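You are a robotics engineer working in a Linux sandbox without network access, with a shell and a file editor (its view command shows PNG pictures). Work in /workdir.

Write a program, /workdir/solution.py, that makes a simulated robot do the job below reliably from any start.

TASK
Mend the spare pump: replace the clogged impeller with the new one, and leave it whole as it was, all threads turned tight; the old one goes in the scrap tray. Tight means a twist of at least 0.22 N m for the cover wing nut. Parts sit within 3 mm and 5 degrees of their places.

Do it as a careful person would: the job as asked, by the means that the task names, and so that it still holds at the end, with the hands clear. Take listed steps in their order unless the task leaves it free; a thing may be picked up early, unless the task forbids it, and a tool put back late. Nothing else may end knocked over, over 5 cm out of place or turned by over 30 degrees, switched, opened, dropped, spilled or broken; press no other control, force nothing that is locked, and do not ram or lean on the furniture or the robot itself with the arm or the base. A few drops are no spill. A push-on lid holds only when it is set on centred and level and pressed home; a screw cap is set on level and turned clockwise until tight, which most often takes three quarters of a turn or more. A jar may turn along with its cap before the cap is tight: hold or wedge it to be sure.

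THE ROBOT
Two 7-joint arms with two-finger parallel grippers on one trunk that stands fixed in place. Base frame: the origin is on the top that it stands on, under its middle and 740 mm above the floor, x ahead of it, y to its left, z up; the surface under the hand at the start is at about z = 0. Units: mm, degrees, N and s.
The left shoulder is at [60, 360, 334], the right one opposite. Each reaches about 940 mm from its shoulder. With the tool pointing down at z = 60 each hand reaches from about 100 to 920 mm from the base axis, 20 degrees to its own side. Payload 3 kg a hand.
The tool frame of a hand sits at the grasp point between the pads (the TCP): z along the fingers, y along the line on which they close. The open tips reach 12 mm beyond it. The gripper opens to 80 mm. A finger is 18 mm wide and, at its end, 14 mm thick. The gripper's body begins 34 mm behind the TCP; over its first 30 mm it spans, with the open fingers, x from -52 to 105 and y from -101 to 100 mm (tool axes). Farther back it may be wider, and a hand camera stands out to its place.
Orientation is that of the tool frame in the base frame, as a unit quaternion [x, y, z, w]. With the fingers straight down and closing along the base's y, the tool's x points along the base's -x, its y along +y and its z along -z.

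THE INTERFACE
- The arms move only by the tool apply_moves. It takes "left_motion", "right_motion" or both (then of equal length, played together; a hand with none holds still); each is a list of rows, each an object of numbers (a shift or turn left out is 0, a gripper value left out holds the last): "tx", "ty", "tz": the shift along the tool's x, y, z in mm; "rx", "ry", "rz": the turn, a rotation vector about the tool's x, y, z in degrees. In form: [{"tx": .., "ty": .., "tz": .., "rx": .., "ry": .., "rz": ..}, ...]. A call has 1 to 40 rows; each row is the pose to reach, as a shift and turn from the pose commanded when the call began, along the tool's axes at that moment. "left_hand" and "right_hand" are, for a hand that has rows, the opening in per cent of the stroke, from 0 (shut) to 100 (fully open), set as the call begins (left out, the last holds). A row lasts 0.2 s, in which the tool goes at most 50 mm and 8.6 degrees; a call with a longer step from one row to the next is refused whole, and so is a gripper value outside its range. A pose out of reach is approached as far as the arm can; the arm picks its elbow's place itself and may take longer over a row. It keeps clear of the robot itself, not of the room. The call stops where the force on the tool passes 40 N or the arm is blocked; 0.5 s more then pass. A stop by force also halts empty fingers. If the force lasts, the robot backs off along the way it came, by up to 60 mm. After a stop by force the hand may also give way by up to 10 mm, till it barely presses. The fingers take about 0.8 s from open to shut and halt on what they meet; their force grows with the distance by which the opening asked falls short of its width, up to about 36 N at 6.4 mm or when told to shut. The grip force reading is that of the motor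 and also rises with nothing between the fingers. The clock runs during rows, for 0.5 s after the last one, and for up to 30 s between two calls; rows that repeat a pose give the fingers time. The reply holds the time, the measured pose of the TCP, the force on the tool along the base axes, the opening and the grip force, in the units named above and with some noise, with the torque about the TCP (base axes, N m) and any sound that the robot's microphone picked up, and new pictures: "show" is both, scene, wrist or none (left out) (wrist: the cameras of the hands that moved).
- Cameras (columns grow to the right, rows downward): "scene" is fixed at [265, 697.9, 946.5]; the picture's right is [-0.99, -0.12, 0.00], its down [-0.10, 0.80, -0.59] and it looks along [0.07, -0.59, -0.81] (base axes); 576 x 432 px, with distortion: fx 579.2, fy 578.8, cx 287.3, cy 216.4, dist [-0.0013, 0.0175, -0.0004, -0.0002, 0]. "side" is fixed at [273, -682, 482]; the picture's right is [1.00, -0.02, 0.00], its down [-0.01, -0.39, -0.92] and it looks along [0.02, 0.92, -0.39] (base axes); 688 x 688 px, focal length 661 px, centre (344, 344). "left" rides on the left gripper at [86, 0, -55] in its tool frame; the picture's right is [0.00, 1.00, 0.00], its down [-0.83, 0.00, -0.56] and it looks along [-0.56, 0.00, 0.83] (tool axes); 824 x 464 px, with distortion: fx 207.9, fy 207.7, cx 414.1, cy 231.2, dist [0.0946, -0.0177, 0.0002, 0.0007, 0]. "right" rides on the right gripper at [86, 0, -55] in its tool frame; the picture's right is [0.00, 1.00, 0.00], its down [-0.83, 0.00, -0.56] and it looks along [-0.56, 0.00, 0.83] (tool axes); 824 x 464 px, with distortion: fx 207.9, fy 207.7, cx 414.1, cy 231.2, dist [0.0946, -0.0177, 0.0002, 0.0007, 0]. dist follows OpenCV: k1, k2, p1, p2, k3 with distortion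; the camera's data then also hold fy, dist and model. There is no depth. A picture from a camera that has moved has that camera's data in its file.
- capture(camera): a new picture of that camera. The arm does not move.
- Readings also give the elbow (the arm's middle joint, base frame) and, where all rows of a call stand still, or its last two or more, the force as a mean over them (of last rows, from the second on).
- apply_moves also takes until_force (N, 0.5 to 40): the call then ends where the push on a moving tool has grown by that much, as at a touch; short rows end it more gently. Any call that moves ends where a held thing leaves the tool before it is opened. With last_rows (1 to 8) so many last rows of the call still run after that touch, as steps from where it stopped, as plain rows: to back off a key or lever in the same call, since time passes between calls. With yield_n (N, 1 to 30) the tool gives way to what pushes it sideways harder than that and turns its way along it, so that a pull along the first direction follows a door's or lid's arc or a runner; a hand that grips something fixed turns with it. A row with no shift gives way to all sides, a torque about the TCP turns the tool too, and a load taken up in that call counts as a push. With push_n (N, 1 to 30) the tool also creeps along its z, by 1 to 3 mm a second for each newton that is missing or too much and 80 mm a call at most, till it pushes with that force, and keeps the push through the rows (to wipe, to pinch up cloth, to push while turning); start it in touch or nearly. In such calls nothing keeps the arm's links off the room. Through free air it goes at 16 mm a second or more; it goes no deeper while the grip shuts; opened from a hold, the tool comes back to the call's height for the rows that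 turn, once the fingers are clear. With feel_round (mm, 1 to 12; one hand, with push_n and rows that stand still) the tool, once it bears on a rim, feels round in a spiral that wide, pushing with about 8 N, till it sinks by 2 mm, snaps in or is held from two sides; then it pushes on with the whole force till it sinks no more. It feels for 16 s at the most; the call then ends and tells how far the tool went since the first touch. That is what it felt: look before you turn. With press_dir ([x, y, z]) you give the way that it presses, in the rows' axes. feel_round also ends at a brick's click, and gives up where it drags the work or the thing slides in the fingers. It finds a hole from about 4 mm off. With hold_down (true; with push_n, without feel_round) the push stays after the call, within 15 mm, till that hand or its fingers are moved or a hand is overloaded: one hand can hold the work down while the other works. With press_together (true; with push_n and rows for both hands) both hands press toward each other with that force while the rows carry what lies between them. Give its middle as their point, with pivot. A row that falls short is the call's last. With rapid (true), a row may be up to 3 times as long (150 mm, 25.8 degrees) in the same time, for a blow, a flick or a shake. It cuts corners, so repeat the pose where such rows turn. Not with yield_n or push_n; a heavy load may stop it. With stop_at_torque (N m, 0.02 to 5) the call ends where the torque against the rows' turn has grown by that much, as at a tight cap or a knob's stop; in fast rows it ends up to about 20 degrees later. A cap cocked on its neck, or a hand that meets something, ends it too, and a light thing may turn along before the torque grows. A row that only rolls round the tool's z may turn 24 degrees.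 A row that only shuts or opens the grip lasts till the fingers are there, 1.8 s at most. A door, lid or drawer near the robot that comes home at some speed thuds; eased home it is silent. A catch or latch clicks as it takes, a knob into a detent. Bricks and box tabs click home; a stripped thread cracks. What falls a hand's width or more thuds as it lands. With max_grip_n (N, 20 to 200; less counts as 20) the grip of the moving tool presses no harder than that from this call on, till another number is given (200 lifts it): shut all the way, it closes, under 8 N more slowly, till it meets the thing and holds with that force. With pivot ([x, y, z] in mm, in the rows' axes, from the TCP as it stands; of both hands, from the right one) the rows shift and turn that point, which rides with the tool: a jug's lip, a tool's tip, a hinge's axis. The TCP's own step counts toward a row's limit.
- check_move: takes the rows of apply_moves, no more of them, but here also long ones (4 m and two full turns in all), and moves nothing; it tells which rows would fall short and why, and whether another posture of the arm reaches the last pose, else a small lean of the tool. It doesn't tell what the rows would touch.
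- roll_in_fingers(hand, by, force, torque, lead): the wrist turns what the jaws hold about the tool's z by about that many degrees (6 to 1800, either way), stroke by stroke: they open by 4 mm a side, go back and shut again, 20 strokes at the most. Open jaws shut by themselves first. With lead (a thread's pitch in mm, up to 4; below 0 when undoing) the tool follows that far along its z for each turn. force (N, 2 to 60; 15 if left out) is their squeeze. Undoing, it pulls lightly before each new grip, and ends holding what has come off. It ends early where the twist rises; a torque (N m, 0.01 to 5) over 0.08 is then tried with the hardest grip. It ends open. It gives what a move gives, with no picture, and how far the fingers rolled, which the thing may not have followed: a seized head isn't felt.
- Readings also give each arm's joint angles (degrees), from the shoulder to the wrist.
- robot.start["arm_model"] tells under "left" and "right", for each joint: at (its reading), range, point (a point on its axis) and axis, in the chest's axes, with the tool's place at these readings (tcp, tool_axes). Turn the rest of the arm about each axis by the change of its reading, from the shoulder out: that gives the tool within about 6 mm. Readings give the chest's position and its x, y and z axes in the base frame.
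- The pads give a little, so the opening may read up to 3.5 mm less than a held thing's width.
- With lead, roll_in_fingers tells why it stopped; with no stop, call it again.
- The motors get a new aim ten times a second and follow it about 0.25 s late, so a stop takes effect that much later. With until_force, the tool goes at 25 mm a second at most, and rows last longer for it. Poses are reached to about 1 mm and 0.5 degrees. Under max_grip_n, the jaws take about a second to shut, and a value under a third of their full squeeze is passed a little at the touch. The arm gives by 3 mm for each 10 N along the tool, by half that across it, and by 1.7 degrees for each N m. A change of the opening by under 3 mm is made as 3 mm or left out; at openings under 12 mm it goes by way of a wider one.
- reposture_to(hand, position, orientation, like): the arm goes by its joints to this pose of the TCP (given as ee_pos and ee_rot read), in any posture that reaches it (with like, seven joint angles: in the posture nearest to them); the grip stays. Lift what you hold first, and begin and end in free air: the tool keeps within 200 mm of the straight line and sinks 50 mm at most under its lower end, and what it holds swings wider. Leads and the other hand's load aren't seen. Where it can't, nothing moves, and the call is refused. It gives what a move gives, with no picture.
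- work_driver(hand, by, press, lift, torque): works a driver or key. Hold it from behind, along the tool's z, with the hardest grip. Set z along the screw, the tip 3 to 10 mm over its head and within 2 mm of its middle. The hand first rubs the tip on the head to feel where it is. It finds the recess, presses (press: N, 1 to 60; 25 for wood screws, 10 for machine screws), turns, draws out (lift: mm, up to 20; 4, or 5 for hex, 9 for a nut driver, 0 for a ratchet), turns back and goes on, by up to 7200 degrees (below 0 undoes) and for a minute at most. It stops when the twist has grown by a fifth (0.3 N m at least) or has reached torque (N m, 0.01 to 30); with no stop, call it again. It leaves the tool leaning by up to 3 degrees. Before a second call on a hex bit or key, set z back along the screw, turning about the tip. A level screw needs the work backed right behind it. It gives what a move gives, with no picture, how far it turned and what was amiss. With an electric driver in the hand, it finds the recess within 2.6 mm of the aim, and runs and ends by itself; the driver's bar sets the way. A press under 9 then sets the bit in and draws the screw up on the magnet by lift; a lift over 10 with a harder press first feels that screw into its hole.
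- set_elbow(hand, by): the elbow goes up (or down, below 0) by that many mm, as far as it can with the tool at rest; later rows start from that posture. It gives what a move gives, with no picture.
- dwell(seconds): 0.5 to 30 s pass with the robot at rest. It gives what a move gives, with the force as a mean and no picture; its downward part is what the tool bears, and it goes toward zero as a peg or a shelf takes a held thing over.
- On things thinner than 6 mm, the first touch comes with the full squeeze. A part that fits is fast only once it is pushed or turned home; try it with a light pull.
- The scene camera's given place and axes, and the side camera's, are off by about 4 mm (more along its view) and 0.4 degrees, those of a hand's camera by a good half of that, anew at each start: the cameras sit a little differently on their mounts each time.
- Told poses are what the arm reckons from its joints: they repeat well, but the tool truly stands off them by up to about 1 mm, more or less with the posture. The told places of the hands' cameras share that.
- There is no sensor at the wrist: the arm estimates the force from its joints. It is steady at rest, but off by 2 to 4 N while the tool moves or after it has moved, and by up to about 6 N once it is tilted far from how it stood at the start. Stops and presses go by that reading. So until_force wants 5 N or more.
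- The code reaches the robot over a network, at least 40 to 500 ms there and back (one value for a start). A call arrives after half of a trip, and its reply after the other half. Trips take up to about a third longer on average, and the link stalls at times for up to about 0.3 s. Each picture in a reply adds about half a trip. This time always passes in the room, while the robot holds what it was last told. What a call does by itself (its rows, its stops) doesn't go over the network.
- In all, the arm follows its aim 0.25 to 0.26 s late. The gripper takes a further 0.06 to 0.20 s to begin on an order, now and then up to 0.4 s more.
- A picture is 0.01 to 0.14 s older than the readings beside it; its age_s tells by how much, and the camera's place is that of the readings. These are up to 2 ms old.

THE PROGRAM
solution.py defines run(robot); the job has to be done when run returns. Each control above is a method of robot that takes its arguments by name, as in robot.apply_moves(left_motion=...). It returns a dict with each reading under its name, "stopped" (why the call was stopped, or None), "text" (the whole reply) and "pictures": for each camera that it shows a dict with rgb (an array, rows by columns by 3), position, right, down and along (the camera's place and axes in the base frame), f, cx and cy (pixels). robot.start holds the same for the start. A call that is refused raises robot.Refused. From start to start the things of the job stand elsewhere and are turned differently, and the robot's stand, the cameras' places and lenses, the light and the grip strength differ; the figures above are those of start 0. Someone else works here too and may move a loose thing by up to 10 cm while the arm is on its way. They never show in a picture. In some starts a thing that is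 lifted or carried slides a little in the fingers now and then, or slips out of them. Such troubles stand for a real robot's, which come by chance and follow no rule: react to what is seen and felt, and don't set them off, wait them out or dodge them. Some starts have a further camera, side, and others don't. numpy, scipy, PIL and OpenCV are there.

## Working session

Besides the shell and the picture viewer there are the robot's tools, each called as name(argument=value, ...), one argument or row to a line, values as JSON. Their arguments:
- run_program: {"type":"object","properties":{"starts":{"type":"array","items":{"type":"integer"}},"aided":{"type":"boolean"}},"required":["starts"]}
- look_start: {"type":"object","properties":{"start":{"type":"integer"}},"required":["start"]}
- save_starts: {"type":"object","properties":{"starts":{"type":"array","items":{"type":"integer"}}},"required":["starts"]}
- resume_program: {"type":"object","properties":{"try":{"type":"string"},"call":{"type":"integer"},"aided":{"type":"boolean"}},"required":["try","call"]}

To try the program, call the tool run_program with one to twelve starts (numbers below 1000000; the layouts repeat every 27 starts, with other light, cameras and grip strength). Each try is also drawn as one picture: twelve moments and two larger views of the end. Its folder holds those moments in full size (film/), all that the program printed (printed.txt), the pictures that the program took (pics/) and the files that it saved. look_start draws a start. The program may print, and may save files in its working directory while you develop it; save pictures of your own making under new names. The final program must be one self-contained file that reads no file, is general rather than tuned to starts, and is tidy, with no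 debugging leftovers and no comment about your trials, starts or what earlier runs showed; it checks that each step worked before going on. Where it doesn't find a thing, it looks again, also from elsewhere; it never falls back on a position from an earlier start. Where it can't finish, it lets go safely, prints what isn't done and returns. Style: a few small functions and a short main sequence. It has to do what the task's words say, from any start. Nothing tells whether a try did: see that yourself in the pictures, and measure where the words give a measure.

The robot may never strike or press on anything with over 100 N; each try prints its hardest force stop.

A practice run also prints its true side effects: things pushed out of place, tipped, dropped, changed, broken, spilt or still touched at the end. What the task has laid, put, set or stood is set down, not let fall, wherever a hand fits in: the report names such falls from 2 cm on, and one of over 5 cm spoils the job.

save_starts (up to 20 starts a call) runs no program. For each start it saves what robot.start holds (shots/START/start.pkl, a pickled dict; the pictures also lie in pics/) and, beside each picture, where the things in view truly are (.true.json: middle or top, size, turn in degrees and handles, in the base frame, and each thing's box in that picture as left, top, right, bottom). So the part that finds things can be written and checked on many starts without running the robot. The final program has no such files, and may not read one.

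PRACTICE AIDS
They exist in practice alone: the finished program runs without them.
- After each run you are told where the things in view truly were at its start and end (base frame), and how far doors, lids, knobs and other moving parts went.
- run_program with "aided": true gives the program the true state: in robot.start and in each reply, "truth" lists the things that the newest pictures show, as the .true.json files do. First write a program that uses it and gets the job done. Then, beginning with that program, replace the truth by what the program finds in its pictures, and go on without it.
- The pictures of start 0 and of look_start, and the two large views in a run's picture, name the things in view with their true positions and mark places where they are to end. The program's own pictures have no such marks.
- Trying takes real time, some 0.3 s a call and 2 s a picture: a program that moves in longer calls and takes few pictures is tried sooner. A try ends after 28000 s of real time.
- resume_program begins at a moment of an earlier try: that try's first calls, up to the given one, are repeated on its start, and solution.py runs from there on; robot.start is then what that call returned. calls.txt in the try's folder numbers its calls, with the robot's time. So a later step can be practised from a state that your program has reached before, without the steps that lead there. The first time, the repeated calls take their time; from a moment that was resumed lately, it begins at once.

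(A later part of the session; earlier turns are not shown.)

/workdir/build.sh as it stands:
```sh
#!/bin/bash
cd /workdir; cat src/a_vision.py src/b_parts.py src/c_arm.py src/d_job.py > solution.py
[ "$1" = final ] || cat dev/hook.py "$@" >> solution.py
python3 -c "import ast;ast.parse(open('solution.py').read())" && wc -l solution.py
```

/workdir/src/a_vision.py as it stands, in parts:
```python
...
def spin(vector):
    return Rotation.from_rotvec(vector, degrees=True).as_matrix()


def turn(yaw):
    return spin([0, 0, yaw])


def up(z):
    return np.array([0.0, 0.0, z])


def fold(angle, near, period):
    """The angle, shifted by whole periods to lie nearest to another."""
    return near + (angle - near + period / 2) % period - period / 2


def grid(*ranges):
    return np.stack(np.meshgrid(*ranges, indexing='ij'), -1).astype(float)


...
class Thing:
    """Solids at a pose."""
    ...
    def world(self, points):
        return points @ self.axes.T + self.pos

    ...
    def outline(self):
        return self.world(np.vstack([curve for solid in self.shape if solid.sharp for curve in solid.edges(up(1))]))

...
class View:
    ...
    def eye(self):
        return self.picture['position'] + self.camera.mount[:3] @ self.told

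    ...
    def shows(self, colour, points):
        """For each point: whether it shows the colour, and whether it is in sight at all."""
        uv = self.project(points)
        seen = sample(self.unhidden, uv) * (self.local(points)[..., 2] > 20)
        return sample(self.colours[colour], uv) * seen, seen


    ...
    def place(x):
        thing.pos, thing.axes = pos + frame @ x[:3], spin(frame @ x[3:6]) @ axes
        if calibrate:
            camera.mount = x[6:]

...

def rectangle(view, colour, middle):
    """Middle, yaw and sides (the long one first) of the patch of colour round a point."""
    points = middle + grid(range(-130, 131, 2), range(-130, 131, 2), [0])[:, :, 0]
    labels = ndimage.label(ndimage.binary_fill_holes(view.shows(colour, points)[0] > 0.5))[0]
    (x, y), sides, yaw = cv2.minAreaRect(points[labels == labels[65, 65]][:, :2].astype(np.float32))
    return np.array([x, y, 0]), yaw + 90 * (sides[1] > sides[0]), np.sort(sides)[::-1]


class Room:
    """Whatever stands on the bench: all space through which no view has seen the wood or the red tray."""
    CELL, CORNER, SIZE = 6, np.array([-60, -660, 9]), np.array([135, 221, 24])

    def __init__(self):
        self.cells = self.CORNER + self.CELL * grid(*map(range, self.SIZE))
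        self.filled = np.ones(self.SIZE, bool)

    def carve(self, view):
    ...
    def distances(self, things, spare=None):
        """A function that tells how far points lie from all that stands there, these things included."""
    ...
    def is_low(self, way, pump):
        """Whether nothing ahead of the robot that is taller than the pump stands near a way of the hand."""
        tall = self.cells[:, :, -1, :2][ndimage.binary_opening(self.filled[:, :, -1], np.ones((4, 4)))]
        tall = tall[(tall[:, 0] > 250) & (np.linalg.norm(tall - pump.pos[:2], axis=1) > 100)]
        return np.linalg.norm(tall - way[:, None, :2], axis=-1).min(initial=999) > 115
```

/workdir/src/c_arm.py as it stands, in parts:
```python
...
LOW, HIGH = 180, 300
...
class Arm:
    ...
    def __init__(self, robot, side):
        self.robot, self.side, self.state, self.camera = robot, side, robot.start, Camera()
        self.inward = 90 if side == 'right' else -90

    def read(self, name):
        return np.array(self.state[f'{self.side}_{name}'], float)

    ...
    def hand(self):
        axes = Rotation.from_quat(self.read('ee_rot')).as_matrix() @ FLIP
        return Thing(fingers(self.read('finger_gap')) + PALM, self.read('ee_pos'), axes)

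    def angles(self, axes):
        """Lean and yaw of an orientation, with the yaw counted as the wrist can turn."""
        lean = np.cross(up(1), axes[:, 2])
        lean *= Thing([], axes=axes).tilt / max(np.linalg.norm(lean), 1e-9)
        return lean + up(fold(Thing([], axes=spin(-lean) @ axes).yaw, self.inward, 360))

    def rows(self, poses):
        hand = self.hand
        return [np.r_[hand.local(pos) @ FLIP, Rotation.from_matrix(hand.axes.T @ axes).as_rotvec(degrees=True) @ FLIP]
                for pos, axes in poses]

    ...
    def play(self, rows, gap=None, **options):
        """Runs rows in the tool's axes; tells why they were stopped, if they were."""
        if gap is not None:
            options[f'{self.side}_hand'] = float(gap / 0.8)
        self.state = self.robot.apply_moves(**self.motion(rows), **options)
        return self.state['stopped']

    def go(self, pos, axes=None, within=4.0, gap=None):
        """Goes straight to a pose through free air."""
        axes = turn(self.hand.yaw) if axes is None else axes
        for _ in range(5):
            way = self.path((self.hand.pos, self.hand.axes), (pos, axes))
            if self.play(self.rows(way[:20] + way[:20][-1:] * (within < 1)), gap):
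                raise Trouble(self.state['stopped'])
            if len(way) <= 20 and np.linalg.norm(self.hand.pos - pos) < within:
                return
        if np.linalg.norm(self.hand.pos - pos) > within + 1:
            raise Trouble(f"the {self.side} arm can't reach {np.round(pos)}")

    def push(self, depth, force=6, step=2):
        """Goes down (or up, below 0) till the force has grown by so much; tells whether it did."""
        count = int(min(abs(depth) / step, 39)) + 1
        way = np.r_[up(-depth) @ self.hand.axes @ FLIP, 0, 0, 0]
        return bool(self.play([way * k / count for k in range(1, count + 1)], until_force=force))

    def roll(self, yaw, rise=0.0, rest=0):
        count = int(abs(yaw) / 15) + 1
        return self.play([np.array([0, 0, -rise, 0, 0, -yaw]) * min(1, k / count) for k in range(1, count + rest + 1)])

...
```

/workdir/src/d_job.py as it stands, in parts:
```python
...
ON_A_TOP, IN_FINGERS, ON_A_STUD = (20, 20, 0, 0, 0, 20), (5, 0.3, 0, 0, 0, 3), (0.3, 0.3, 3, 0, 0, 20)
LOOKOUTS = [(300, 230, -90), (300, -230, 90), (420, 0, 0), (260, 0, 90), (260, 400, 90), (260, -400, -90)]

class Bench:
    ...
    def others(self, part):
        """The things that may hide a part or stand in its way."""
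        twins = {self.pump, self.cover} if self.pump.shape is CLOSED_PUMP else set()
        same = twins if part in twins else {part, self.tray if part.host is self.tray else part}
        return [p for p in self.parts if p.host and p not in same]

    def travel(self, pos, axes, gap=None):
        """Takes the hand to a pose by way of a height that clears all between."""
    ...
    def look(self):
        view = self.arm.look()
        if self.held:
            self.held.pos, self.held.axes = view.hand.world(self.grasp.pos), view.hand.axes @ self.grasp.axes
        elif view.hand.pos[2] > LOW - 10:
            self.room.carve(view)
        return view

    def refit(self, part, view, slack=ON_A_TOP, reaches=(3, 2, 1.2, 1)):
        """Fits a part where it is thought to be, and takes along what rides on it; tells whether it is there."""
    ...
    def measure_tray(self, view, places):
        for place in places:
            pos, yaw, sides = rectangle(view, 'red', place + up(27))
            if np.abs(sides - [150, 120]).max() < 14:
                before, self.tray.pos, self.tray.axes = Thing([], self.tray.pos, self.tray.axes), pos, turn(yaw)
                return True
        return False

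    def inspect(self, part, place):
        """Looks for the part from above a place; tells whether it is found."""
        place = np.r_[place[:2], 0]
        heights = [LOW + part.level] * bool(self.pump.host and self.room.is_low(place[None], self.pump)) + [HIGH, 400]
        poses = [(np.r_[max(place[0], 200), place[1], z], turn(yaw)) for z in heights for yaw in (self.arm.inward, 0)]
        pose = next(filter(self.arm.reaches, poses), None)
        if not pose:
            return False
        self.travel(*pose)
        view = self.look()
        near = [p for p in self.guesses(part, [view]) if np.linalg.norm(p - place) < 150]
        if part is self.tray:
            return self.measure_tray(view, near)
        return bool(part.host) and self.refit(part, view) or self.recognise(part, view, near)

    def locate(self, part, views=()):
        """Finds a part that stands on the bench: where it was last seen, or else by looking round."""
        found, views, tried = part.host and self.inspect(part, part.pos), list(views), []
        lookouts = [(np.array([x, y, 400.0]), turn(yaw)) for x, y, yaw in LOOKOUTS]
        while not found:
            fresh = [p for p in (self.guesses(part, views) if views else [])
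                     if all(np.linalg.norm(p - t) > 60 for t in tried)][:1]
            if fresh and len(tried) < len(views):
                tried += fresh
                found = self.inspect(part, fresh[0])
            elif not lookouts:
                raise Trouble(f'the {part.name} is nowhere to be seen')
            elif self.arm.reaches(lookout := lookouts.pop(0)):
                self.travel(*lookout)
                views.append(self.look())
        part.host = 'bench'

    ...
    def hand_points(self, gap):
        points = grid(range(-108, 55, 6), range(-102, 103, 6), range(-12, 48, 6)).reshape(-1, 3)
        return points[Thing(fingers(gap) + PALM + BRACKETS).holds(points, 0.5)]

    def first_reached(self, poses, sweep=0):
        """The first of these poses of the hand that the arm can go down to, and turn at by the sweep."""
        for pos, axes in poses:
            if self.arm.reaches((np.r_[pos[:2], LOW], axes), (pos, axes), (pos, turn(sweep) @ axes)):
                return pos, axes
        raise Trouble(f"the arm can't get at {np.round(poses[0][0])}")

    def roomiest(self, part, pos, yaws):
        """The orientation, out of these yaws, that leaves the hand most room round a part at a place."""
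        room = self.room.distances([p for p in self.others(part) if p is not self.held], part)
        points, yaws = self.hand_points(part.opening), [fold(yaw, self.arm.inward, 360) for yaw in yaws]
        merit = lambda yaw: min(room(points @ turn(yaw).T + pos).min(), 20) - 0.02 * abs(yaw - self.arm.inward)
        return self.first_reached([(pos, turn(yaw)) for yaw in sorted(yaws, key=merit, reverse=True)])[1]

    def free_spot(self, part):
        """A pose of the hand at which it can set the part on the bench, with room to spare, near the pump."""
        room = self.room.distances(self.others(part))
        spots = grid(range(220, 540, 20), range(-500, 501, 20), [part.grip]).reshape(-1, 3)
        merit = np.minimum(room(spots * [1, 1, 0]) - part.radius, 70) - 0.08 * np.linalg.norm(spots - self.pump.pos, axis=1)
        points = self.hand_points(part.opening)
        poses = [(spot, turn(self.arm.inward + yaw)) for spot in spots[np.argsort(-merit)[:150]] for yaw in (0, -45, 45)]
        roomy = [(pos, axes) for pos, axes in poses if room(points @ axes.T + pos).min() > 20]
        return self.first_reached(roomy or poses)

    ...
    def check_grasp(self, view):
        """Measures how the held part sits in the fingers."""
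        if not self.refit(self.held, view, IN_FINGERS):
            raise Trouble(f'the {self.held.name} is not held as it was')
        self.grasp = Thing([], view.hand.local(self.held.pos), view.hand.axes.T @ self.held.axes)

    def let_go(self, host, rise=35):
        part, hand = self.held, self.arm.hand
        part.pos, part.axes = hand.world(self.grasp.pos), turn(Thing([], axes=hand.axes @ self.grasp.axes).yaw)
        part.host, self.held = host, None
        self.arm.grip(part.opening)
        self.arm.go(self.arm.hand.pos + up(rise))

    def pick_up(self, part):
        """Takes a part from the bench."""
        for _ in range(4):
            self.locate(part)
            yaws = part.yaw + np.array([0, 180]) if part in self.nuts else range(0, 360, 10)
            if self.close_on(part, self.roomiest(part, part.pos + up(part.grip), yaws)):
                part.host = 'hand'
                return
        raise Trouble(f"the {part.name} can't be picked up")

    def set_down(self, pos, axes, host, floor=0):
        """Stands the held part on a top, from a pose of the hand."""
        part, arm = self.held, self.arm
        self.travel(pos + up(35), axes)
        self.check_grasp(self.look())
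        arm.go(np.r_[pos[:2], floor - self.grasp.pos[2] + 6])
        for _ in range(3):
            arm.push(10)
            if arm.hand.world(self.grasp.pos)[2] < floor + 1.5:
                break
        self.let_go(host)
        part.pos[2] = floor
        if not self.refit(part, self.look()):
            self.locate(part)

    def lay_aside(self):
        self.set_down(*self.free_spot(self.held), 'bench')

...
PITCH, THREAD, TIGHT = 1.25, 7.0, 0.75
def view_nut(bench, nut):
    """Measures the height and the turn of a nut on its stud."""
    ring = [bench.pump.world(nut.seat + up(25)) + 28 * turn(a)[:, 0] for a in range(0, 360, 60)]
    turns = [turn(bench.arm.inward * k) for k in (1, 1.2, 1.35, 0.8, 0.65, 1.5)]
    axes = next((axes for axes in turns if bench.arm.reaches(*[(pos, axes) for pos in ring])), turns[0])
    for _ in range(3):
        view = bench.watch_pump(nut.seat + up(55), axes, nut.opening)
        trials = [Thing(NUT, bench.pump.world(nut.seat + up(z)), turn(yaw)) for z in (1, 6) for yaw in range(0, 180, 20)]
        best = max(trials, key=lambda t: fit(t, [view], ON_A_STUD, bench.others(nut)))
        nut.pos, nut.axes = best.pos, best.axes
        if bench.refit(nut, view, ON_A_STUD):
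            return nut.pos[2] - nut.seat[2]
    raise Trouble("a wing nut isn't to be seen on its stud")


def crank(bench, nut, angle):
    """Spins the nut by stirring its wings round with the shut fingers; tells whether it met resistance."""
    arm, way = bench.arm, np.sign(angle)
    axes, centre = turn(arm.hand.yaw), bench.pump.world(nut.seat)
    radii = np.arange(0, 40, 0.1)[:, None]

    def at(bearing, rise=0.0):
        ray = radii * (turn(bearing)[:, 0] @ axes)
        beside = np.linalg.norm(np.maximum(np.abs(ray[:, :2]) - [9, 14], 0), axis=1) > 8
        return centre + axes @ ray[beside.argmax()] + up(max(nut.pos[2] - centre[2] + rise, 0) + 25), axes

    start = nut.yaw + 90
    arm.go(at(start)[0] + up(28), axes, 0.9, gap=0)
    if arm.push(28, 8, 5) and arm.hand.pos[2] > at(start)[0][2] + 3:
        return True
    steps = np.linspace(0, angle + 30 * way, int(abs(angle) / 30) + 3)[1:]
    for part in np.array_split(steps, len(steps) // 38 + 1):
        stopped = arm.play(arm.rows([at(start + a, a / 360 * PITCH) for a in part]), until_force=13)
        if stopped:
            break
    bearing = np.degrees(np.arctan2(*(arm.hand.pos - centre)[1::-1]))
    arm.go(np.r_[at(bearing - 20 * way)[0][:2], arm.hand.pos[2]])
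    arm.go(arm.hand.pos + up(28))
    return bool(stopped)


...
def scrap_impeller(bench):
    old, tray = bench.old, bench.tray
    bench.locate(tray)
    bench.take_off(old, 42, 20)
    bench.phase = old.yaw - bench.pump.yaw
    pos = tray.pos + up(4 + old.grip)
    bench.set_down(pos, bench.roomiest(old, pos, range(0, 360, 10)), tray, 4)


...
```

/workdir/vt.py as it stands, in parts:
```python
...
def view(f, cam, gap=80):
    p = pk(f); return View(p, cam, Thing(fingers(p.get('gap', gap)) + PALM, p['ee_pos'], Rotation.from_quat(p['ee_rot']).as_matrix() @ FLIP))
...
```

```bash
cd /workdir && python3 - <<'EOF'
s=open('src/a_vision.py').read()
a=s.index('def rectangle('); b=s.index('class Room')
s=s[:a]+'''def footprint(view, colour, place, height):
    """Middle, yaw and sides (the long one first) of a box of this colour and height at a place."""
    points = place + grid(range(-130, 131, 2), range(-130, 131, 2), [0])[:, :, 0]
    foot, top = (ndimage.binary_fill_holes(view.shows(colour, points + up(z))[0] > 0.5) for z in (0, height))
    labels = ndimage.label(foot & top)[0]
    (x, y), sides, yaw = cv2.minAreaRect(points[labels == labels[65, 65]][:, :2].astype(np.float32))
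    return np.array([x, y, 0]), yaw + 90 * (sides[1] > sides[0]), np.sort(sides)[::-1]


'''+s[b:]
open('src/a_vision.py','w').write(s)

s=open('src/c_arm.py').read()
s=s.replace('''        self.inward = 90 if side == 'right' else -90
''','''        self.inward = 90 if side == 'right' else -90
        self.shoulder = np.array([60, -4 * self.inward, 0])
''')
s=s.replace('''    def angles(self, axes):''','''    def outward(self, place):
        """The level direction from the shoulder to a place."""
        way = (place - self.shoulder) * [1, 1, 0]
        return way / np.linalg.norm(way)

    def angles(self, axes):''')
open('src/c_arm.py','w').write(s)

s=open('src/d_job.py').read()
s=s.replace("LOOKOUTS = [(300, 230, -90), (300, -230, 90), (420, 0, 0), (260, 0, 90), (260, 400, 90), (260, -400, -90)]",
"LOOKOUTS = [(300, -150, 1), (420, 0, 0), (300, 200, 1), (350, 300, 0), (350, -250, 0), (300, 100, 2)]")
s=s.replace("lookouts = [(np.array([x, y, 400.0]), turn(yaw)) for x, y, yaw in LOOKOUTS]","lookouts = [(np.array([x, y * self.arm.inward / 90, 400]), turn(k * self.arm.inward)) for x, y, k in LOOKOUTS]")
s=s.replace("rectangle(view, 'red', place + up(27))","footprint(view, 'red', place, 26)")
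s=s.replace("before, self.tray.pos, self.tray.axes = Thing([], self.tray.pos, self.tray.axes), pos, turn(yaw)","self.tray.pos, self.tray.axes = pos, turn(yaw)")
a=s.index("        place = np.r_[place[:2], 0]\n        heights"); b=s.index("        pose = next(filter(self.arm.reaches")
s=s[:a]+'''        place = np.r_[place[:2], 0]
        spots = [np.maximum(place - back * self.arm.outward(place), [200, -999, 0]) for back in (0, 80, -80, 160)]
        poses = [(spot + up(z), turn(self.arm.inward)) for spot in spots for z in (LOW + part.level, HIGH)
                 if z == HIGH or self.pump.host and self.room.is_low(spot[None], self.pump)]
'''+s[b:]
a=s.index("    radii = np.arange(0, 40, 0.1)"); b=s.index("    return bool(stopped)")
s=s[:a]+'''
    def at(push):
        """The pose at which a corner of the fingers bears on the middle of a wing that is turned so far."""
        wing = nut.yaw + way * (push - 8)
        corner = np.sign(turn(wing - 50 * way)[:, 0] @ axes) * [9, 15, 0]
        rise = max(nut.pos[2] - centre[2] + way * push / 360 * PITCH, 0)
        return centre + 13.5 * turn(wing)[:, 0] + axes @ corner + up(rise + 24), axes

    arm.go(at(-28)[0] + up(28), axes, 0.9, gap=0)
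    if arm.push(28, 8, 5) and arm.hand.pos[2] > at(-28)[0][2] + 3:
        return True
    pushes = np.linspace(0, abs(angle), int(abs(angle) / 27) + 2)
    for lot in np.array_split(pushes, len(pushes) // 40 + 1):
        stopped = arm.play(arm.rows([at(push) for push in lot]), until_force=12)
        if stopped:
            break
    last = min(lot, key=lambda push: np.linalg.norm(at(push)[0] - arm.hand.pos))
    arm.go(np.r_[at(last - 28)[0][:2], arm.hand.pos[2]])
    arm.go(arm.hand.pos + up(28))
'''+s[b:]
s=s.replace("    axes, centre = turn(arm.hand.yaw), bench.pump.world(nut.seat)\n\n\n","    axes, centre = turn(arm.hand.yaw), bench.pump.world(nut.seat)\n\n")
s=s.replace("+ 28 * turn(a)[:, 0] for a in range(0, 360, 60)]","+ 30 * turn(a)[:, 0] for a in range(0, 360, 60)]")
# tray placing with lean
s=s.replace('''    pos = tray.pos + up(4 + old.grip)
    bench.set_down(pos, bench.roomiest(old, pos, range(0, 360, 10)), tray, 4)
''','''    middle, outward = tray.pos + up(4 + old.grip), bench.arm.outward(tray.pos)
    near_end = middle - tray.axes @ (np.sign(outward @ tray.axes) * [22, 10, 0])
    poses = [pose for pos, lean in ((middle, 0), (near_end, 0), (near_end, 10), (near_end, 18), (near_end, 26))
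             for pose in bench.by_room(old, pos, range(0, 360, 15), spin(lean * np.cross(outward, up(1))))[:8]]
    bench.set_down(*bench.first_reached(poses), tray, 4)
''')
a=s.index('    def roomiest('); b=s.index('    def free_spot(')
s=s[:a]+'''    def by_room(self, part, pos, yaws, lean=np.eye(3)):
        """Poses of the hand round a part at a place, first those of these yaws that leave it most room."""
        room = self.room.distances([p for p in self.others(part) if p is not self.tray or part is not self.held], part)
        points, yaws = self.hand_points(part.opening), [fold(yaw, self.arm.inward, 360) for yaw in yaws]
        merit = {yaw: min(room(points @ (lean @ turn(yaw)).T + pos).min(), 20) - 0.02 * abs(yaw - self.arm.inward) for yaw in yaws}
        return [(pos, lean @ turn(yaw)) for yaw in sorted(yaws, key=merit.get, reverse=True)]

'''+s[b:]
s=s.replace("self.roomiest(part, part.pos + up(part.grip), yaws)","self.first_reached(self.by_room(part, part.pos + up(part.grip), yaws))[1]")
a=s.index('    def set_down('); b=s.index('    def lay_aside(')
s=s[:a]+'''    def set_down(self, pos, axes, host, floor=0):
        """Stands the held part on a top, from a pose of the hand."""
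        part, arm = self.held, self.arm
        self.travel(pos + up(45), axes)
        self.check_grasp(self.look())
        touch = arm.hand.pos[2] - part.outline()[:, 2].min() + floor - 6 * (part is self.cover)
        arm.go(np.r_[pos[:2], touch + 6], axes)
        for _ in range(3):
            if arm.hand.pos[2] > touch + 1.5:
                arm.push(10)
        self.let_go(host)
        part.pos[2] = floor
        if not self.refit(part, self.look(), reaches=(6, 3, 1.5, 1)):
            self.locate(part)

'''+s[b:]
s=s.replace(" + floor - 6 * (part is self.cover)"," + floor + 6 * (part is self.cover)")
s=s.replace("        axes = turn(self.hand.yaw) if axes","XX")
open('src/d_job.py','w').write(s)
s=open('src/c_arm.py').read()
s=s.replace("axes = turn(self.hand.yaw) if axes is None else axes","axes = self.axes = self.axes if axes is None else axes")
s=s.replace('''        self.shoulder = np''','''        self.axes = self.hand.axes
        self.shoulder = np''')
s=s.replace('''        count = int(abs(yaw) / 15) + 1
''','''        count, self.axes = int(abs(yaw) / 15) + 1, self.axes @ turn(yaw)
''')
open('src/c_arm.py','w').write(s)
EOF
sed -i "s/if 'every row' not in res\['text'\]: log('   check', res\['text'\]\[:200\].replace('\\\\n', ' '))/if 'every row' not in res['text']: log('   check', res['text'].split('(row')[1][:70])/" dev/hook.py; grep -n "'   check'" dev/hook.py; ./build.sh
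```

```text
17:                if 'every row' not in res['text']: log('   check', res['text'].split('(row')[1][:70])
1012 solution.py
```

run_program(
  starts=[0,7,25],
  aided=true,
)

```text
start 0: the program ran to its end; ended at 445 s after 297 calls; force stops 0; side effects: none; picture: runs/021_start0/film.png
truly, at the start (base frame, mm): new impeller middle [138.0, -53.0, 15.0], turned -27.0 degrees; pump cover middle [245.0, 150.0, 106.0], turned -90.0 degrees; shaft cap middle [245.0, 150.0, 105.0], turned -90.0 degrees; cover wing nut middle [245.0, 218.0, 105.0], turned -90.0 degrees; cover wing nut middle [245.0, 82.0, 105.0], turned -90.0 degrees; scrap top [307.0, -58.0, 4.0], turned -76.0 degrees; pump leaflet middle [567.0, 267.0, 133.0], turned -73.0 degrees
truly, at the end (base frame, mm): new impeller middle [245.0, 149.0, 81.0], turned -29.0 degrees; pump cover middle [245.0, 150.0, 106.0], turned -90.0 degrees; shaft cap middle [245.0, 150.0, 105.0], turned -74.0 degrees; cover wing nut middle [260.0, 320.0, 11.0], turned 47.0 degrees; cover wing nut middle [461.0, -159.0, 11.0], turned -90.0 degrees; clogged impeller middle [307.0, -58.0, 19.0], turned -90.0 degrees; scrap top [307.0, -58.0, 4.0], turned -76.0 degrees; spare pump body middle [258.0, 150.0, 53.0], turned -90.0 degrees; pump leaflet middle [567.0, 267.0, 133.0], turned -73.0 degrees; scrap tray middle [307.0, -58.0, 14.0], turned -76.0 degrees
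FAILED y", line 707, in pick_up
    if self.close_on(part, self.first_reached(self.by_room(part, part.pos + up(part.grip), yaws))[1]):
                           ~~~~~~~~~~~~~~~~~~^^^^^^^^^^^^^^^^^^^^^^^^^^^^^^^^^^^^^^^^^^^^^^^^^^^^
  File "solution.py", line 651, in first_reached
    raise Trouble(f"the arm can't get at {np.round(poses[0][0])}")
<run_path>.Trouble: the arm can't get at [260. 320.  13.]

start 7: the program ran to its end; ended at 323 s after 246 calls; force stops 0; side effects: sp cap is still touched; picture: runs/021_start7/film.png
truly, at the start (base frame, mm): new impeller middle [119.0, -11.0, 15.0], turned -34.0 degrees; pump cover middle [195.0, 200.0, 106.0], turned -90.0 degrees; cover wing nut middle [195.0, 268.0, 105.0], turned -90.0 degrees; cover wing nut middle [195.0, 132.0, 105.0], turned -90.0 degrees; scrap top [272.0, 9.0, 4.0], turned -96.0 degrees; pump leaflet middle [557.0, 267.0, 133.0], turned -79.0 degrees
truly, at the end (base frame, mm): new impeller middle [119.0, -11.0, 15.0], turned -34.0 degrees; pump cover middle [441.0, -259.0, 26.0], turned -135.0 degrees; shaft cap middle [196.0, 200.0, 120.0], turned -90.0 degrees; cover wing nut middle [400.0, -120.0, 11.0], turned -89.0 degrees; cover wing nut middle [321.0, -179.0, 11.0], turned -135.0 degrees; clogged impeller middle [195.0, 199.0, 81.0], turned -90.0 degrees; scrap top [272.0, 9.0, 4.0], turned -96.0 degrees; spare pump body middle [208.0, 199.0, 53.0], turned -90.0 degrees; scrap tray middle [272.0, 9.0, 14.0], turned -96.0 degrees; pump leaflet middle [557.0, 267.0, 133.0], turned -79.0 degrees; penlight middle [140.0, -160.0, 11.0], turned 1.0 degrees; grease tub middle [-20.0, -120.0, 35.0], turned -86.0 degrees
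FAILED t_down(*self.free_spot(self.held), 'bench')
                   ~~~~~~~~~~~~~~^^^^^^^^^^^
  File "solution.py", line 668, in free_spot
    return self.first_reached(roomy or poses)
           ~~~~~~~~~~~~~~~~~~^^^^^^^^^^^^^^^^
  File "solution.py", line 651, in first_reached
    raise Trouble(f"the arm can't get at {np.round(poses[0][0])}")
<run_path>.Trouble: the arm can't get at [240. 400.  13.]

start 25: the program ran to its end; ended at 207 s after 109 calls; force stops 0; side effects: sp nut0 is still touched; picture: runs/021_start25/film.png
truly, at the start (base frame, mm): new impeller middle [239.0, -28.0, 15.0], turned -1.0 degrees; pump cover middle [295.0, -200.0, 106.0], turned -90.0 degrees; shaft cap middle [295.0, -200.0, 105.0], turned -90.0 degrees; cover wing nut middle [295.0, -132.0, 105.0], turned -90.0 degrees; cover wing nut middle [295.0, -268.0, 105.0], turned -90.0 degrees; scrap top [484.0, -371.0, 4.0], turned -88.0 degrees; pump leaflet middle [670.0, -173.0, 133.0], turned -88.0 degrees; penlight middle [240.0, -560.0, 11.0], turned 1.0 degrees; scrap tray middle [484.0, -371.0, 14.0], turned -88.0 degrees
truly, at the end (base frame, mm): new impeller middle [239.0, -28.0, 15.0], turned -1.0 degrees; pump cover middle [295.0, -200.0, 106.0], turned -90.0 degrees; cover wing nut middle [301.0, -379.0, 56.0], turned 24.0 degrees; cover wing nut middle [295.0, -268.0, 105.0], turned -90.0 degrees; scrap top [484.0, -371.0, 4.0], turned -88.0 degrees; spare pump body middle [309.0, -200.0, 53.0], turned -90.0 degrees; scrap tray middle [484.0, -371.0, 14.0], turned -88.0 degrees; penlight middle [240.0, -560.0, 11.0], turned 1.0 degrees; grease tub middle [80.0, -520.0, 35.0], turned -86.0 degrees; pump leaflet middle [670.0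, -173.0, 133.0], turned -88.0 degrees
FAILED  lay_aside
    self.set_down(*self.free_spot(self.held), 'bench')
    ~~~~~~~~~~~~~^^^^^^^^^^^^^^^^^^^^^^^^^^^^^^^^^^^^^
  File "solution.py", line 716, in set_down
    self.check_grasp(self.look())
    ~~~~~~~~~~~~~~~~^^^^^^^^^^^^^
  File "solution.py", line 692, in check_grasp
    raise Trouble(f'the {self.held.name} is not held as it was')
<run_path>.Trouble: the wing nut is not held as it was
```

```bash
cd /workdir && ls && wc -l src/*.py dev/hook.py && cat build.sh lg.sh && ls runs | tail -8
```

```text
build.sh
dev
lg.sh
pics
runs
shots
show.sh
solution.py
src
start0
t1.py
t2.py
t3.py
t4.py
t5.py
t6.py
t7.py
t8.py
tools.py
v
vt.py
  335 src/a_vision.py
   33 src/b_parts.py
  105 src/c_arm.py
  481 src/d_job.py
   58 dev/hook.py
 1012 total
#!/bin/bash
cd /workdir; cat src/a_vision.py src/b_parts.py src/c_arm.py src/d_job.py > solution.py
[ "$1" = final ] || cat dev/hook.py "$@" >> solution.py
python3 -c "import ast;ast.parse(open('solution.py').read())" && wc -l solution.py
#!/bin/bash
# lg.sh run from to : compact log
awk -v a=${2:-0} -v b=${3:-99999} '/^#/{n=substr($1,2)+0} n>=a&&n<=b' runs/$1/log.txt | sed -E "s/ t=0\.[0-9]//; s/ tilt=0(\.[0-9])?( |$)/ /g; s/\(right hand\)|\(left hand\)//; s/stopped in row/row/; s/, /,/g; s/ +/ /g" | cut -c1-${W:-170}
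019_start0
019_start7
020_start0
020_start25
020_start7
021_start0
021_start25
021_start7
```

```bash
cd /workdir && cat src/a_vision.py src/b_parts.py
```

```text
"""Mends the spare pump: takes it apart, swaps the impeller and builds it up again.

Every part is a small solid model whose edges are fitted to the pictures of a hand camera.
Lengths are in mm and angles in degrees, in the base frame; a yaw turns anticlockwise seen from above.
"""
from functools import cached_property

import cv2
import numpy as np
from scipy import ndimage
from scipy.spatial.transform import Rotation


# ---------------------------------------------------------------- solids

def spin(vector):
    return Rotation.from_rotvec(vector, degrees=True).as_matrix()


def turn(yaw):
    return spin([0, 0, yaw])


def up(z):
    return np.array([0.0, 0.0, z])


def fold(angle, near, period):
    """The angle, shifted by whole periods to lie nearest to another."""
    return near + (angle - near + period / 2) % period - period / 2


def grid(*ranges):
    return np.stack(np.meshgrid(*ranges, indexing='ij'), -1).astype(float)


def line(a, b):
    return np.linspace(a, b, int(np.clip(np.linalg.norm(b - a) / 2, 1, 25)) + 1)


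class Tube:
    """Upright cylinder, hollow if it has a bore. Only sharp solids have edges to look for."""

    def __init__(self, radius, z0, z1, bore=0.0, at=(0, 0), sharp=True):
        self.radius, self.z0, self.z1, self.bore, self.sharp = radius, z0, z1, bore, sharp
        self.at = np.array([*at, 0.0])

    def holds(self, points, margin):
        r = np.hypot(points[..., 0] - self.at[0], points[..., 1] - self.at[1])
        return ((r < self.radius + margin) & (r >= self.bore - margin * (self.bore > 0))
                & (points[..., 2] > self.z0 - margin) & (points[..., 2] < self.z1 + margin))

    def edges(self, eye):
        curves = []
        for r in filter(None, (self.radius, self.bore)):
            a = np.linspace(0, 2 * np.pi, int(np.clip(3 * r, 20, 90)))
            curves += [self.at + up(z) + r * np.c_[np.cos(a), np.sin(a), 0 * a] for z in (self.z0, self.z1)]
        x, y, _ = eye - self.at
        spread = np.arccos(self.radius / max(self.radius, np.hypot(x, y)))
        for a in np.arctan2(y, x) + np.array([-spread, spread]):
            foot = self.at + self.radius * np.array([np.cos(a), np.sin(a), 0])
            curves.append(line(foot + up(self.z0), foot + up(self.z1)))
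        return curves


class Plate:
    """Convex outline (x, z; anticlockwise), thickened along y and turned about the origin."""

    def __init__(self, outline, y, yaw=0, sharp=True):
        self.outline, self.y, self.axes, self.sharp = np.array(outline, float), sorted(y), turn(yaw), sharp
        sides = np.roll(self.outline, -1, 0) - self.outline
        self.out = sides[:, ::-1] * [1, -1] / np.linalg.norm(sides, axis=1, keepdims=True)

    def holds(self, points, margin):
        p = points @ self.axes
        inside = (p[..., 1] > self.y[0] - margin) & (p[..., 1] < self.y[1] + margin)
        inside[inside] = (p[inside][:, ::2] @ self.out.T < (self.outline * self.out).sum(1) + margin).all(1)
        return inside

    def edges(self, eye):
        front, back = (np.insert(self.outline, 1, y, axis=1) @ self.axes.T for y in self.y)
        pairs = [*zip(front, back), *zip(front, np.roll(front, 1, 0)), *zip(back, np.roll(back, 1, 0))]
        return [line(a, b) for a, b in pairs]


def box(x, y, z, yaw=0, sharp=True):
    return Plate([(x[0], z[0]), (x[1], z[0]), (x[1], z[1]), (x[0], z[1])], y, yaw, sharp)


class Thing:
    """Solids at a pose."""

    def __init__(self, shape, pos=(0, 0, 0), axes=np.eye(3)):
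        self.shape, self.pos, self.axes = shape, np.array(pos, float), axes

    @property
    def yaw(self):
        return np.degrees(np.arctan2(self.axes[1, 0], self.axes[0, 0]))

    @property
    def tilt(self):
        return np.degrees(np.arccos(np.clip(self.axes[2, 2], -1, 1)))

    def world(self, points):
        return points @ self.axes.T + self.pos

    def local(self, points):
        return (points - self.pos) @ self.axes

    def holds(self, points, margin=0.0):
        local = self.local(points)
        return np.any([solid.holds(local, margin) for solid in self.shape], 0)

    def outline(self):
        return self.world(np.vstack([curve for solid in self.shape if solid.sharp for curve in solid.edges(up(1))]))

    def edges(self, view, others):
        """Middles and directions of the pieces of edge that the view can see, in the thing's frame."""
        points, ways = [], []
        for solid in filter(lambda s: s.sharp, self.shape):
            curves = solid.edges(self.local(view.eye))
            middle = np.vstack([(c[1:] + c[:-1]) / 2 for c in curves])
            way = np.vstack([np.diff(c, axis=0) for c in curves])
            free = ~np.any([s.holds(middle, 0.3) & (s is not solid) for s in self.shape], 0)
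            points.append(middle[free])
            ways.append(way[free] / np.linalg.norm(way[free], axis=1, keepdims=True))
        points, ways = np.vstack(points), np.vstack(ways)
        world = self.world(points)
        rays = world[:, None] + (view.eye - world)[:, None] * np.linspace(0.06, 0.9, 50)[:, None] ** 2
        keep = view.sees(world) & ~self.holds(rays, -0.25).any(1)
        for other in (view.hand, *others):
            keep[keep] = ~other.holds(rays[keep], 1.0).any(1)
        return points[keep], ways[keep]


def fingers(gap):
    return [box((-10, 10), (side * (gap / 2 + inner), side * (gap / 2 + outer)), z) for side in (1, -1)
            for inner, outer, z in ((0, 15, (-12, 8)), (0, 22, (8, 18)), (4, 29, (18, 34)))]


PALM = [box((-32, 32), (-102, 102), (34, 150))]
BRACKETS = [box((-108, -32), (-18, 18), (34, 110)), box((32, 54), (-30, 30), (40, 110))]


# ---------------------------------------------------------------- seeing

def sample(image, uv):
    flat = uv.reshape(-1, 2).astype(np.float32)
    values = cv2.remap(image, np.resize(flat, (len(flat) // 1000 + 1, 1000, 2)), None, cv2.INTER_LINEAR)
    return values.reshape(-1, *image.shape[2:])[:len(flat)].reshape(uv.shape[:-1] + image.shape[2:])


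class Camera:
    """What is learnt about a hand camera: how far it sits off its told pose, and how it shows the bench."""

    def __init__(self):
        self.mount, self.wood = np.zeros(6), None


class View:
    """A picture from a hand camera. The hand's frame is upright, with the camera toward its -x."""

    def __init__(self, picture, camera, hand):
        self.picture, self.camera, self.hand = picture, camera, hand
        self.told = np.array([picture[k] for k in ('right', 'down', 'along')])
        self.image = cv2.GaussianBlur(picture['rgb'].astype(np.float32) / 255, (0, 0), 0.6)
        if camera.wood is None:
            bench = grid(range(100, 500, 10), range(-350, 350, 10), [0])
            camera.wood = np.median(sample(self.image, self.project(bench[self.sees(bench)])), 0)

    @property
    def eye(self):
        return self.picture['position'] + self.camera.mount[:3] @ self.told

    def local(self, points):
        return (points - self.eye) @ (spin(self.camera.mount[3:]) @ self.told).T

    def project(self, points):
        p, lens = self.local(points), self.picture
        x, y = (p[..., k] / np.maximum(p[..., 2], 1) for k in (0, 1))
        k1, k2, p1, p2, k3 = lens['dist']
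        r2 = np.minimum(x * x + y * y, 4.5)
        gain = 1 + r2 * (k1 + r2 * (k2 + r2 * k3))
        return np.stack([lens['cx'] + lens['f'] * (x * gain + 2 * p1 * x * y + p2 * (r2 + 2 * x * x)),
                         lens['cy'] + lens['fy'] * (y * gain + 2 * p2 * x * y + p1 * (r2 + 2 * y * y))], -1)

    def sees(self, points):
        uv = self.project(points)
        return ((uv > 4) & (uv < np.array(self.image.shape[1::-1]) - 5)).all(-1) & (self.local(points)[..., 2] > 20)

    @cached_property
    def colours(self):
        """Masks of the colours that matter, judged against the bench's wood."""
        red, light, blue = np.moveaxis(np.log((self.image + 0.02) / (self.camera.wood + 0.02)), -1, 0)
        red, blue = red - light, blue - light
        masks = {'wood': (np.abs(red) < 0.11) & (np.abs(blue) < 0.12) & (light > -0.9) & (light < 0.35),
                 'teal': (red < -0.3) & (blue > 0.1), 'red': red > 0.35, 'brass': (blue < -0.14) & (red < 0.3),
                 'black': (light < -0.7) & (blue > 0.13) & (red > -0.32)}
        return {name: mask.astype(np.float32) for name, mask in masks.items()}

    @cached_property
    def unhidden(self):
        mask = np.ones(self.image.shape[:2], np.float32)
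        for solid in self.hand.shape:
            points = Thing([solid], self.hand.pos, self.hand.axes).outline()
            uv = self.project(points[self.local(points)[:, 2] > 20])
            cv2.fillConvexPoly(mask, cv2.convexHull(uv.astype(np.int32)), 0)
        return cv2.erode(mask, np.ones((9, 9)))

    def shows(self, colour, points):
        """For each point: whether it shows the colour, and whether it is in sight at all."""
        uv = self.project(points)
        seen = sample(self.unhidden, uv) * (self.local(points)[..., 2] > 20)
        return sample(self.colours[colour], uv) * seen, seen


def normals(view, points, ways):
    along = view.project(points + 0.5 * ways) - view.project(points)
    return along[:, ::-1] * [1, -1] / (np.linalg.norm(along, axis=1, keepdims=True) + 1e-9)


def slide(thing, view, others, span):
    """Shifts the thing over its top to where its edges meet the strongest ones in the picture."""
    points, ways = thing.edges(view, others)
    if len(points):
        points, shifts = thing.world(points), grid(*[np.linspace(-span, span, 19)] * 2, [0]).reshape(-1, 3)
        uv, normal = view.project(points + shifts[:, None]), normals(view, points, ways @ thing.axes.T)
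        slope = np.linalg.norm(sample(view.image, uv + normal) - sample(view.image, uv - normal), axis=-1)
        thing.pos = thing.pos + shifts[np.sqrt(slope).mean(1).argmax()]


def match(view, points, ways, reach):
    """For each piece of edge: where the picture has an edge near it, across which way, and how clear."""
    uv, normal = view.project(points), normals(view, points, ways)
    along = normal[:, ::-1] * [-1, 1]
    steps = np.arange(-2 * reach - 1.5, 2 * reach + 1.6, 0.5)
    strip = uv[:, None] + steps[:, None] * normal[:, None]
    profile = sum(sample(view.image, strip + k * along[:, None]) for k in (-1, 0, 1)) / 3
    slope = np.linalg.norm(profile[:, 2:] - profile[:, :-2], axis=-1)
    left, mid, right = slope[:, :-2], slope[:, 1:-1], slope[:, 2:]
    merit = np.sqrt(mid) * ((mid >= left) & (mid > right)) * np.exp(-0.5 * (steps[2:-2] / reach) ** 2)
    best = np.arange(len(uv)), merit.argmax(1)
    bend = np.minimum(left[best] - 2 * mid[best] + right[best], -1e-6)
    offset = steps[2:-2][best[1]] + 0.25 * np.clip((left[best] - right[best]) / bend, -1, 1)
    clear = np.clip((mid[best] / np.sqrt(profile.mean((1, 2)) + 1e-3) - 0.012) / 0.04, 0, 1) * (merit[best] > 0)
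    return uv + offset[:, None] * normal, normal, clear


def fit(thing, views, slack, others=(), reaches=(3, 2, 1.2, 1), calibrate=False):
    """Moves the thing till its edges lie on those in the views, and returns the share of them that do.

    slack tells how freely it shifts along and turns about the axes of the first view's hand.
    """
    pos, axes, frame, camera = thing.pos, thing.axes, views[0].hand.axes, views[0].camera
    x = np.r_[np.zeros(6), camera.mount if calibrate else []]
    sigma = np.maximum(np.r_[slack, 2.5, 2.5, 5, 0.25, 0.25, 0.25][:len(x)], 0.003)

    def place(x):
        thing.pos, thing.axes = pos + frame @ x[:3], spin(frame @ x[3:6]) @ axes
        if calibrate:
            camera.mount = x[6:]

    def misses(x):
        place(x)
        return np.concatenate([((v.project(thing.world(p)) - uv) * normal).sum(1) for v, p, uv, normal, _ in found])

    for reach in reaches:
        place(x)
        pieces = [(view, *thing.edges(view, others)) for view in views]
        found = [(v, p, *match(v, thing.world(p), w @ thing.axes.T, reach)) for v, p, w in pieces if len(p) > 8]
        if not found:
            return 0.0
        clear = np.concatenate([f[-1] for f in found])
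        for scale in (1.0, 0.5, 0.5):
            miss = misses(x)
            weight = np.sqrt(clear / (1 + (miss / (scale * reach)) ** 2))
            slopes = np.array([(misses(x + 0.01 * e) - miss) / 0.01 for e in np.eye(len(x))]).T
            x = x - np.linalg.lstsq(np.vstack([slopes * weight[:, None], np.diag(1 / sigma)]),
                                    np.r_[miss * weight, x / sigma], rcond=None)[0]
    return float(np.mean(clear * (np.abs(misses(x)) < 1.0)))


def blobs(views, part, count=3):
    """The likeliest places on the bench for a part: patches of its colour and size with wood round them."""
    points = grid(np.arange(-40, 680, 2.5), np.arange(-640, 640, 2.5), [part.level])[:, :, 0]
    shown, seen = np.sum([view.shows(part.colour, points) for view in views], 0)
    share = shown / np.maximum(seen, 1)
    wood = np.max([view.shows('wood', points)[0] for view in views], 0)
    size = part.radius / 2.5
    heat = ndimage.gaussian_filter(share, 0.55 * size) - ndimage.gaussian_filter(share, 1.25 * size)
    peaks = heat == ndimage.maximum_filter(heat, int(2 * size) + 3)
    heat *= ndimage.gaussian_filter(wood, 1.5 * size + 8) ** 2
    peaks &= heat > 0.015
    return points[peaks][np.argsort(-heat[peaks])[:count]] - up(part.level)


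def footprint(view, colour, place, height):
    """Middle, yaw and sides (the long one first) of a box of this colour and height at a place."""
    points = place + grid(range(-130, 131, 2), range(-130, 131, 2), [0])[:, :, 0]
    foot, top = (ndimage.binary_fill_holes(view.shows(colour, points + up(z))[0] > 0.5) for z in (0, height))
    labels = ndimage.label(foot & top)[0]
    (x, y), sides, yaw = cv2.minAreaRect(points[labels == labels[65, 65]][:, :2].astype(np.float32))
    return np.array([x, y, 0]), yaw + 90 * (sides[1] > sides[0]), np.sort(sides)[::-1]


class Room:
    """Whatever stands on the bench: all space through which no view has seen the wood or the red tray."""
    CELL, CORNER, SIZE = 6, np.array([-60, -660, 9]), np.array([135, 221, 24])

    def __init__(self):
        self.cells = self.CORNER + self.CELL * grid(*map(range, self.SIZE))
        self.filled = np.ones(self.SIZE, bool)

    def carve(self, view):
        cells = self.cells[self.filled]
        self.filled[self.filled] = view.shows('wood', cells)[0] + view.shows('red', cells)[0] < 0.7

    def distances(self, things, spare=None):
        """A function that tells how far points lie from all that stands there, these things included."""
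        filled = ndimage.binary_opening(self.filled, np.ones((2, 2, 1)))
        if spare:
            filled[np.linalg.norm(self.cells[:, :, 0, :2] - spare.pos[:2], axis=-1) < spare.radius + 12] = False
        for thing in things:
            index = np.round((thing.outline() - self.CORNER) / self.CELL).astype(int)
            filled[tuple(np.clip(index, 0, self.SIZE - 1).T)] = True
        filled = np.logical_or.accumulate(filled[..., ::-1], 2)[..., ::-1]
        field = self.CELL * (ndimage.distance_transform_edt(~filled) - 0.5)
        return lambda points: ndimage.map_coordinates(
            field, np.moveaxis((points - self.CORNER) / self.CELL, -1, 0), order=1, mode='nearest')

    def is_low(self, way, pump):
        """Whether nothing ahead of the robot that is taller than the pump stands near a way of the hand."""
        tall = self.cells[:, :, -1, :2][ndimage.binary_opening(self.filled[:, :, -1], np.ones((4, 4)))]
        tall = tall[(tall[:, 0] > 250) & (np.linalg.norm(tall - pump.pos[:2], axis=1) > 100)]
        return np.linalg.norm(tall - way[:, None, :2], axis=-1).min(initial=999) > 115


# ---------------------------------------------------------------- the things of the job

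def cover_shape(z):
    lugs = [box((-11.9, 11.9), (50, 81.4), (z + 6, z + 14), yaw) for yaw in (0, 180)]
    return [Tube(55.75, z + 6, z + 14), Tube(18.9, z + 14, z + 51, 14.2)] + lugs


CASING = [Tube(55.75, 55, 86, 42.7), Tube(50, 4, 66, sharp=False), box((-73.8, 73.8), (-73.8, 73.8), (0, 7))] + [
    solid for yaw in (0, 180) for solid in (box((-11.1, 11.1), (50, 78.5), (71, 86), yaw),
                                            box((50, 105), (-15, 15), (57, 87), yaw, sharp=False),
                                            box((45, 72), (-24, 24), (15, 50), yaw, sharp=False))]
OPEN_PUMP = CASING + [Tube(4.9, 66, 104.3), Tube(3.9, 86, 104.1, at=(0, 68)), Tube(3.9, 86, 104.1, at=(0, -68))]
CLOSED_PUMP = CASING + cover_shape(80)
WING = [(6.5, 0), (8, 0), (19.1, 13.4), (19.1, 18.3), (17.1, 22), (11, 22), (6.5, 11)]
NUT = [Tube(8.4, 0, 10.7, 4.1), Plate(WING, (-1.9, 1.9)), Plate(WING, (-1.9, 1.9), 180)]
IMPELLER = [Tube(35.9, 0, 3), Tube(10.9, 3, 29.9, 5.3)] + [
    box((10, 34.9), (-5.35, -2.85), (3, 11.6), yaw) for yaw in range(0, 360, 60)]
TRAY = [box((-74.5, 74.5), (-59.5, 59.5), (0, 27.5))]


class Part(Thing):
    """A thing to be found: a patch of colour of some radius at some level, alike after a turn by its period.

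    It is gripped at a height over its foot, where it has a width. On the pump its foot lies at its seat.
    """

    def __init__(self, name, shape, colour, radius, level, period, grip=0, width=0, opening=0, seat=(0, 0, 0)):
        super().__init__(shape)
        self.name, self.colour, self.radius, self.level, self.period = name, colour, radius, level, period
        self.grip, self.width, self.opening, self.seat = grip, width, opening, np.array(seat, float)
        self.host = None
```

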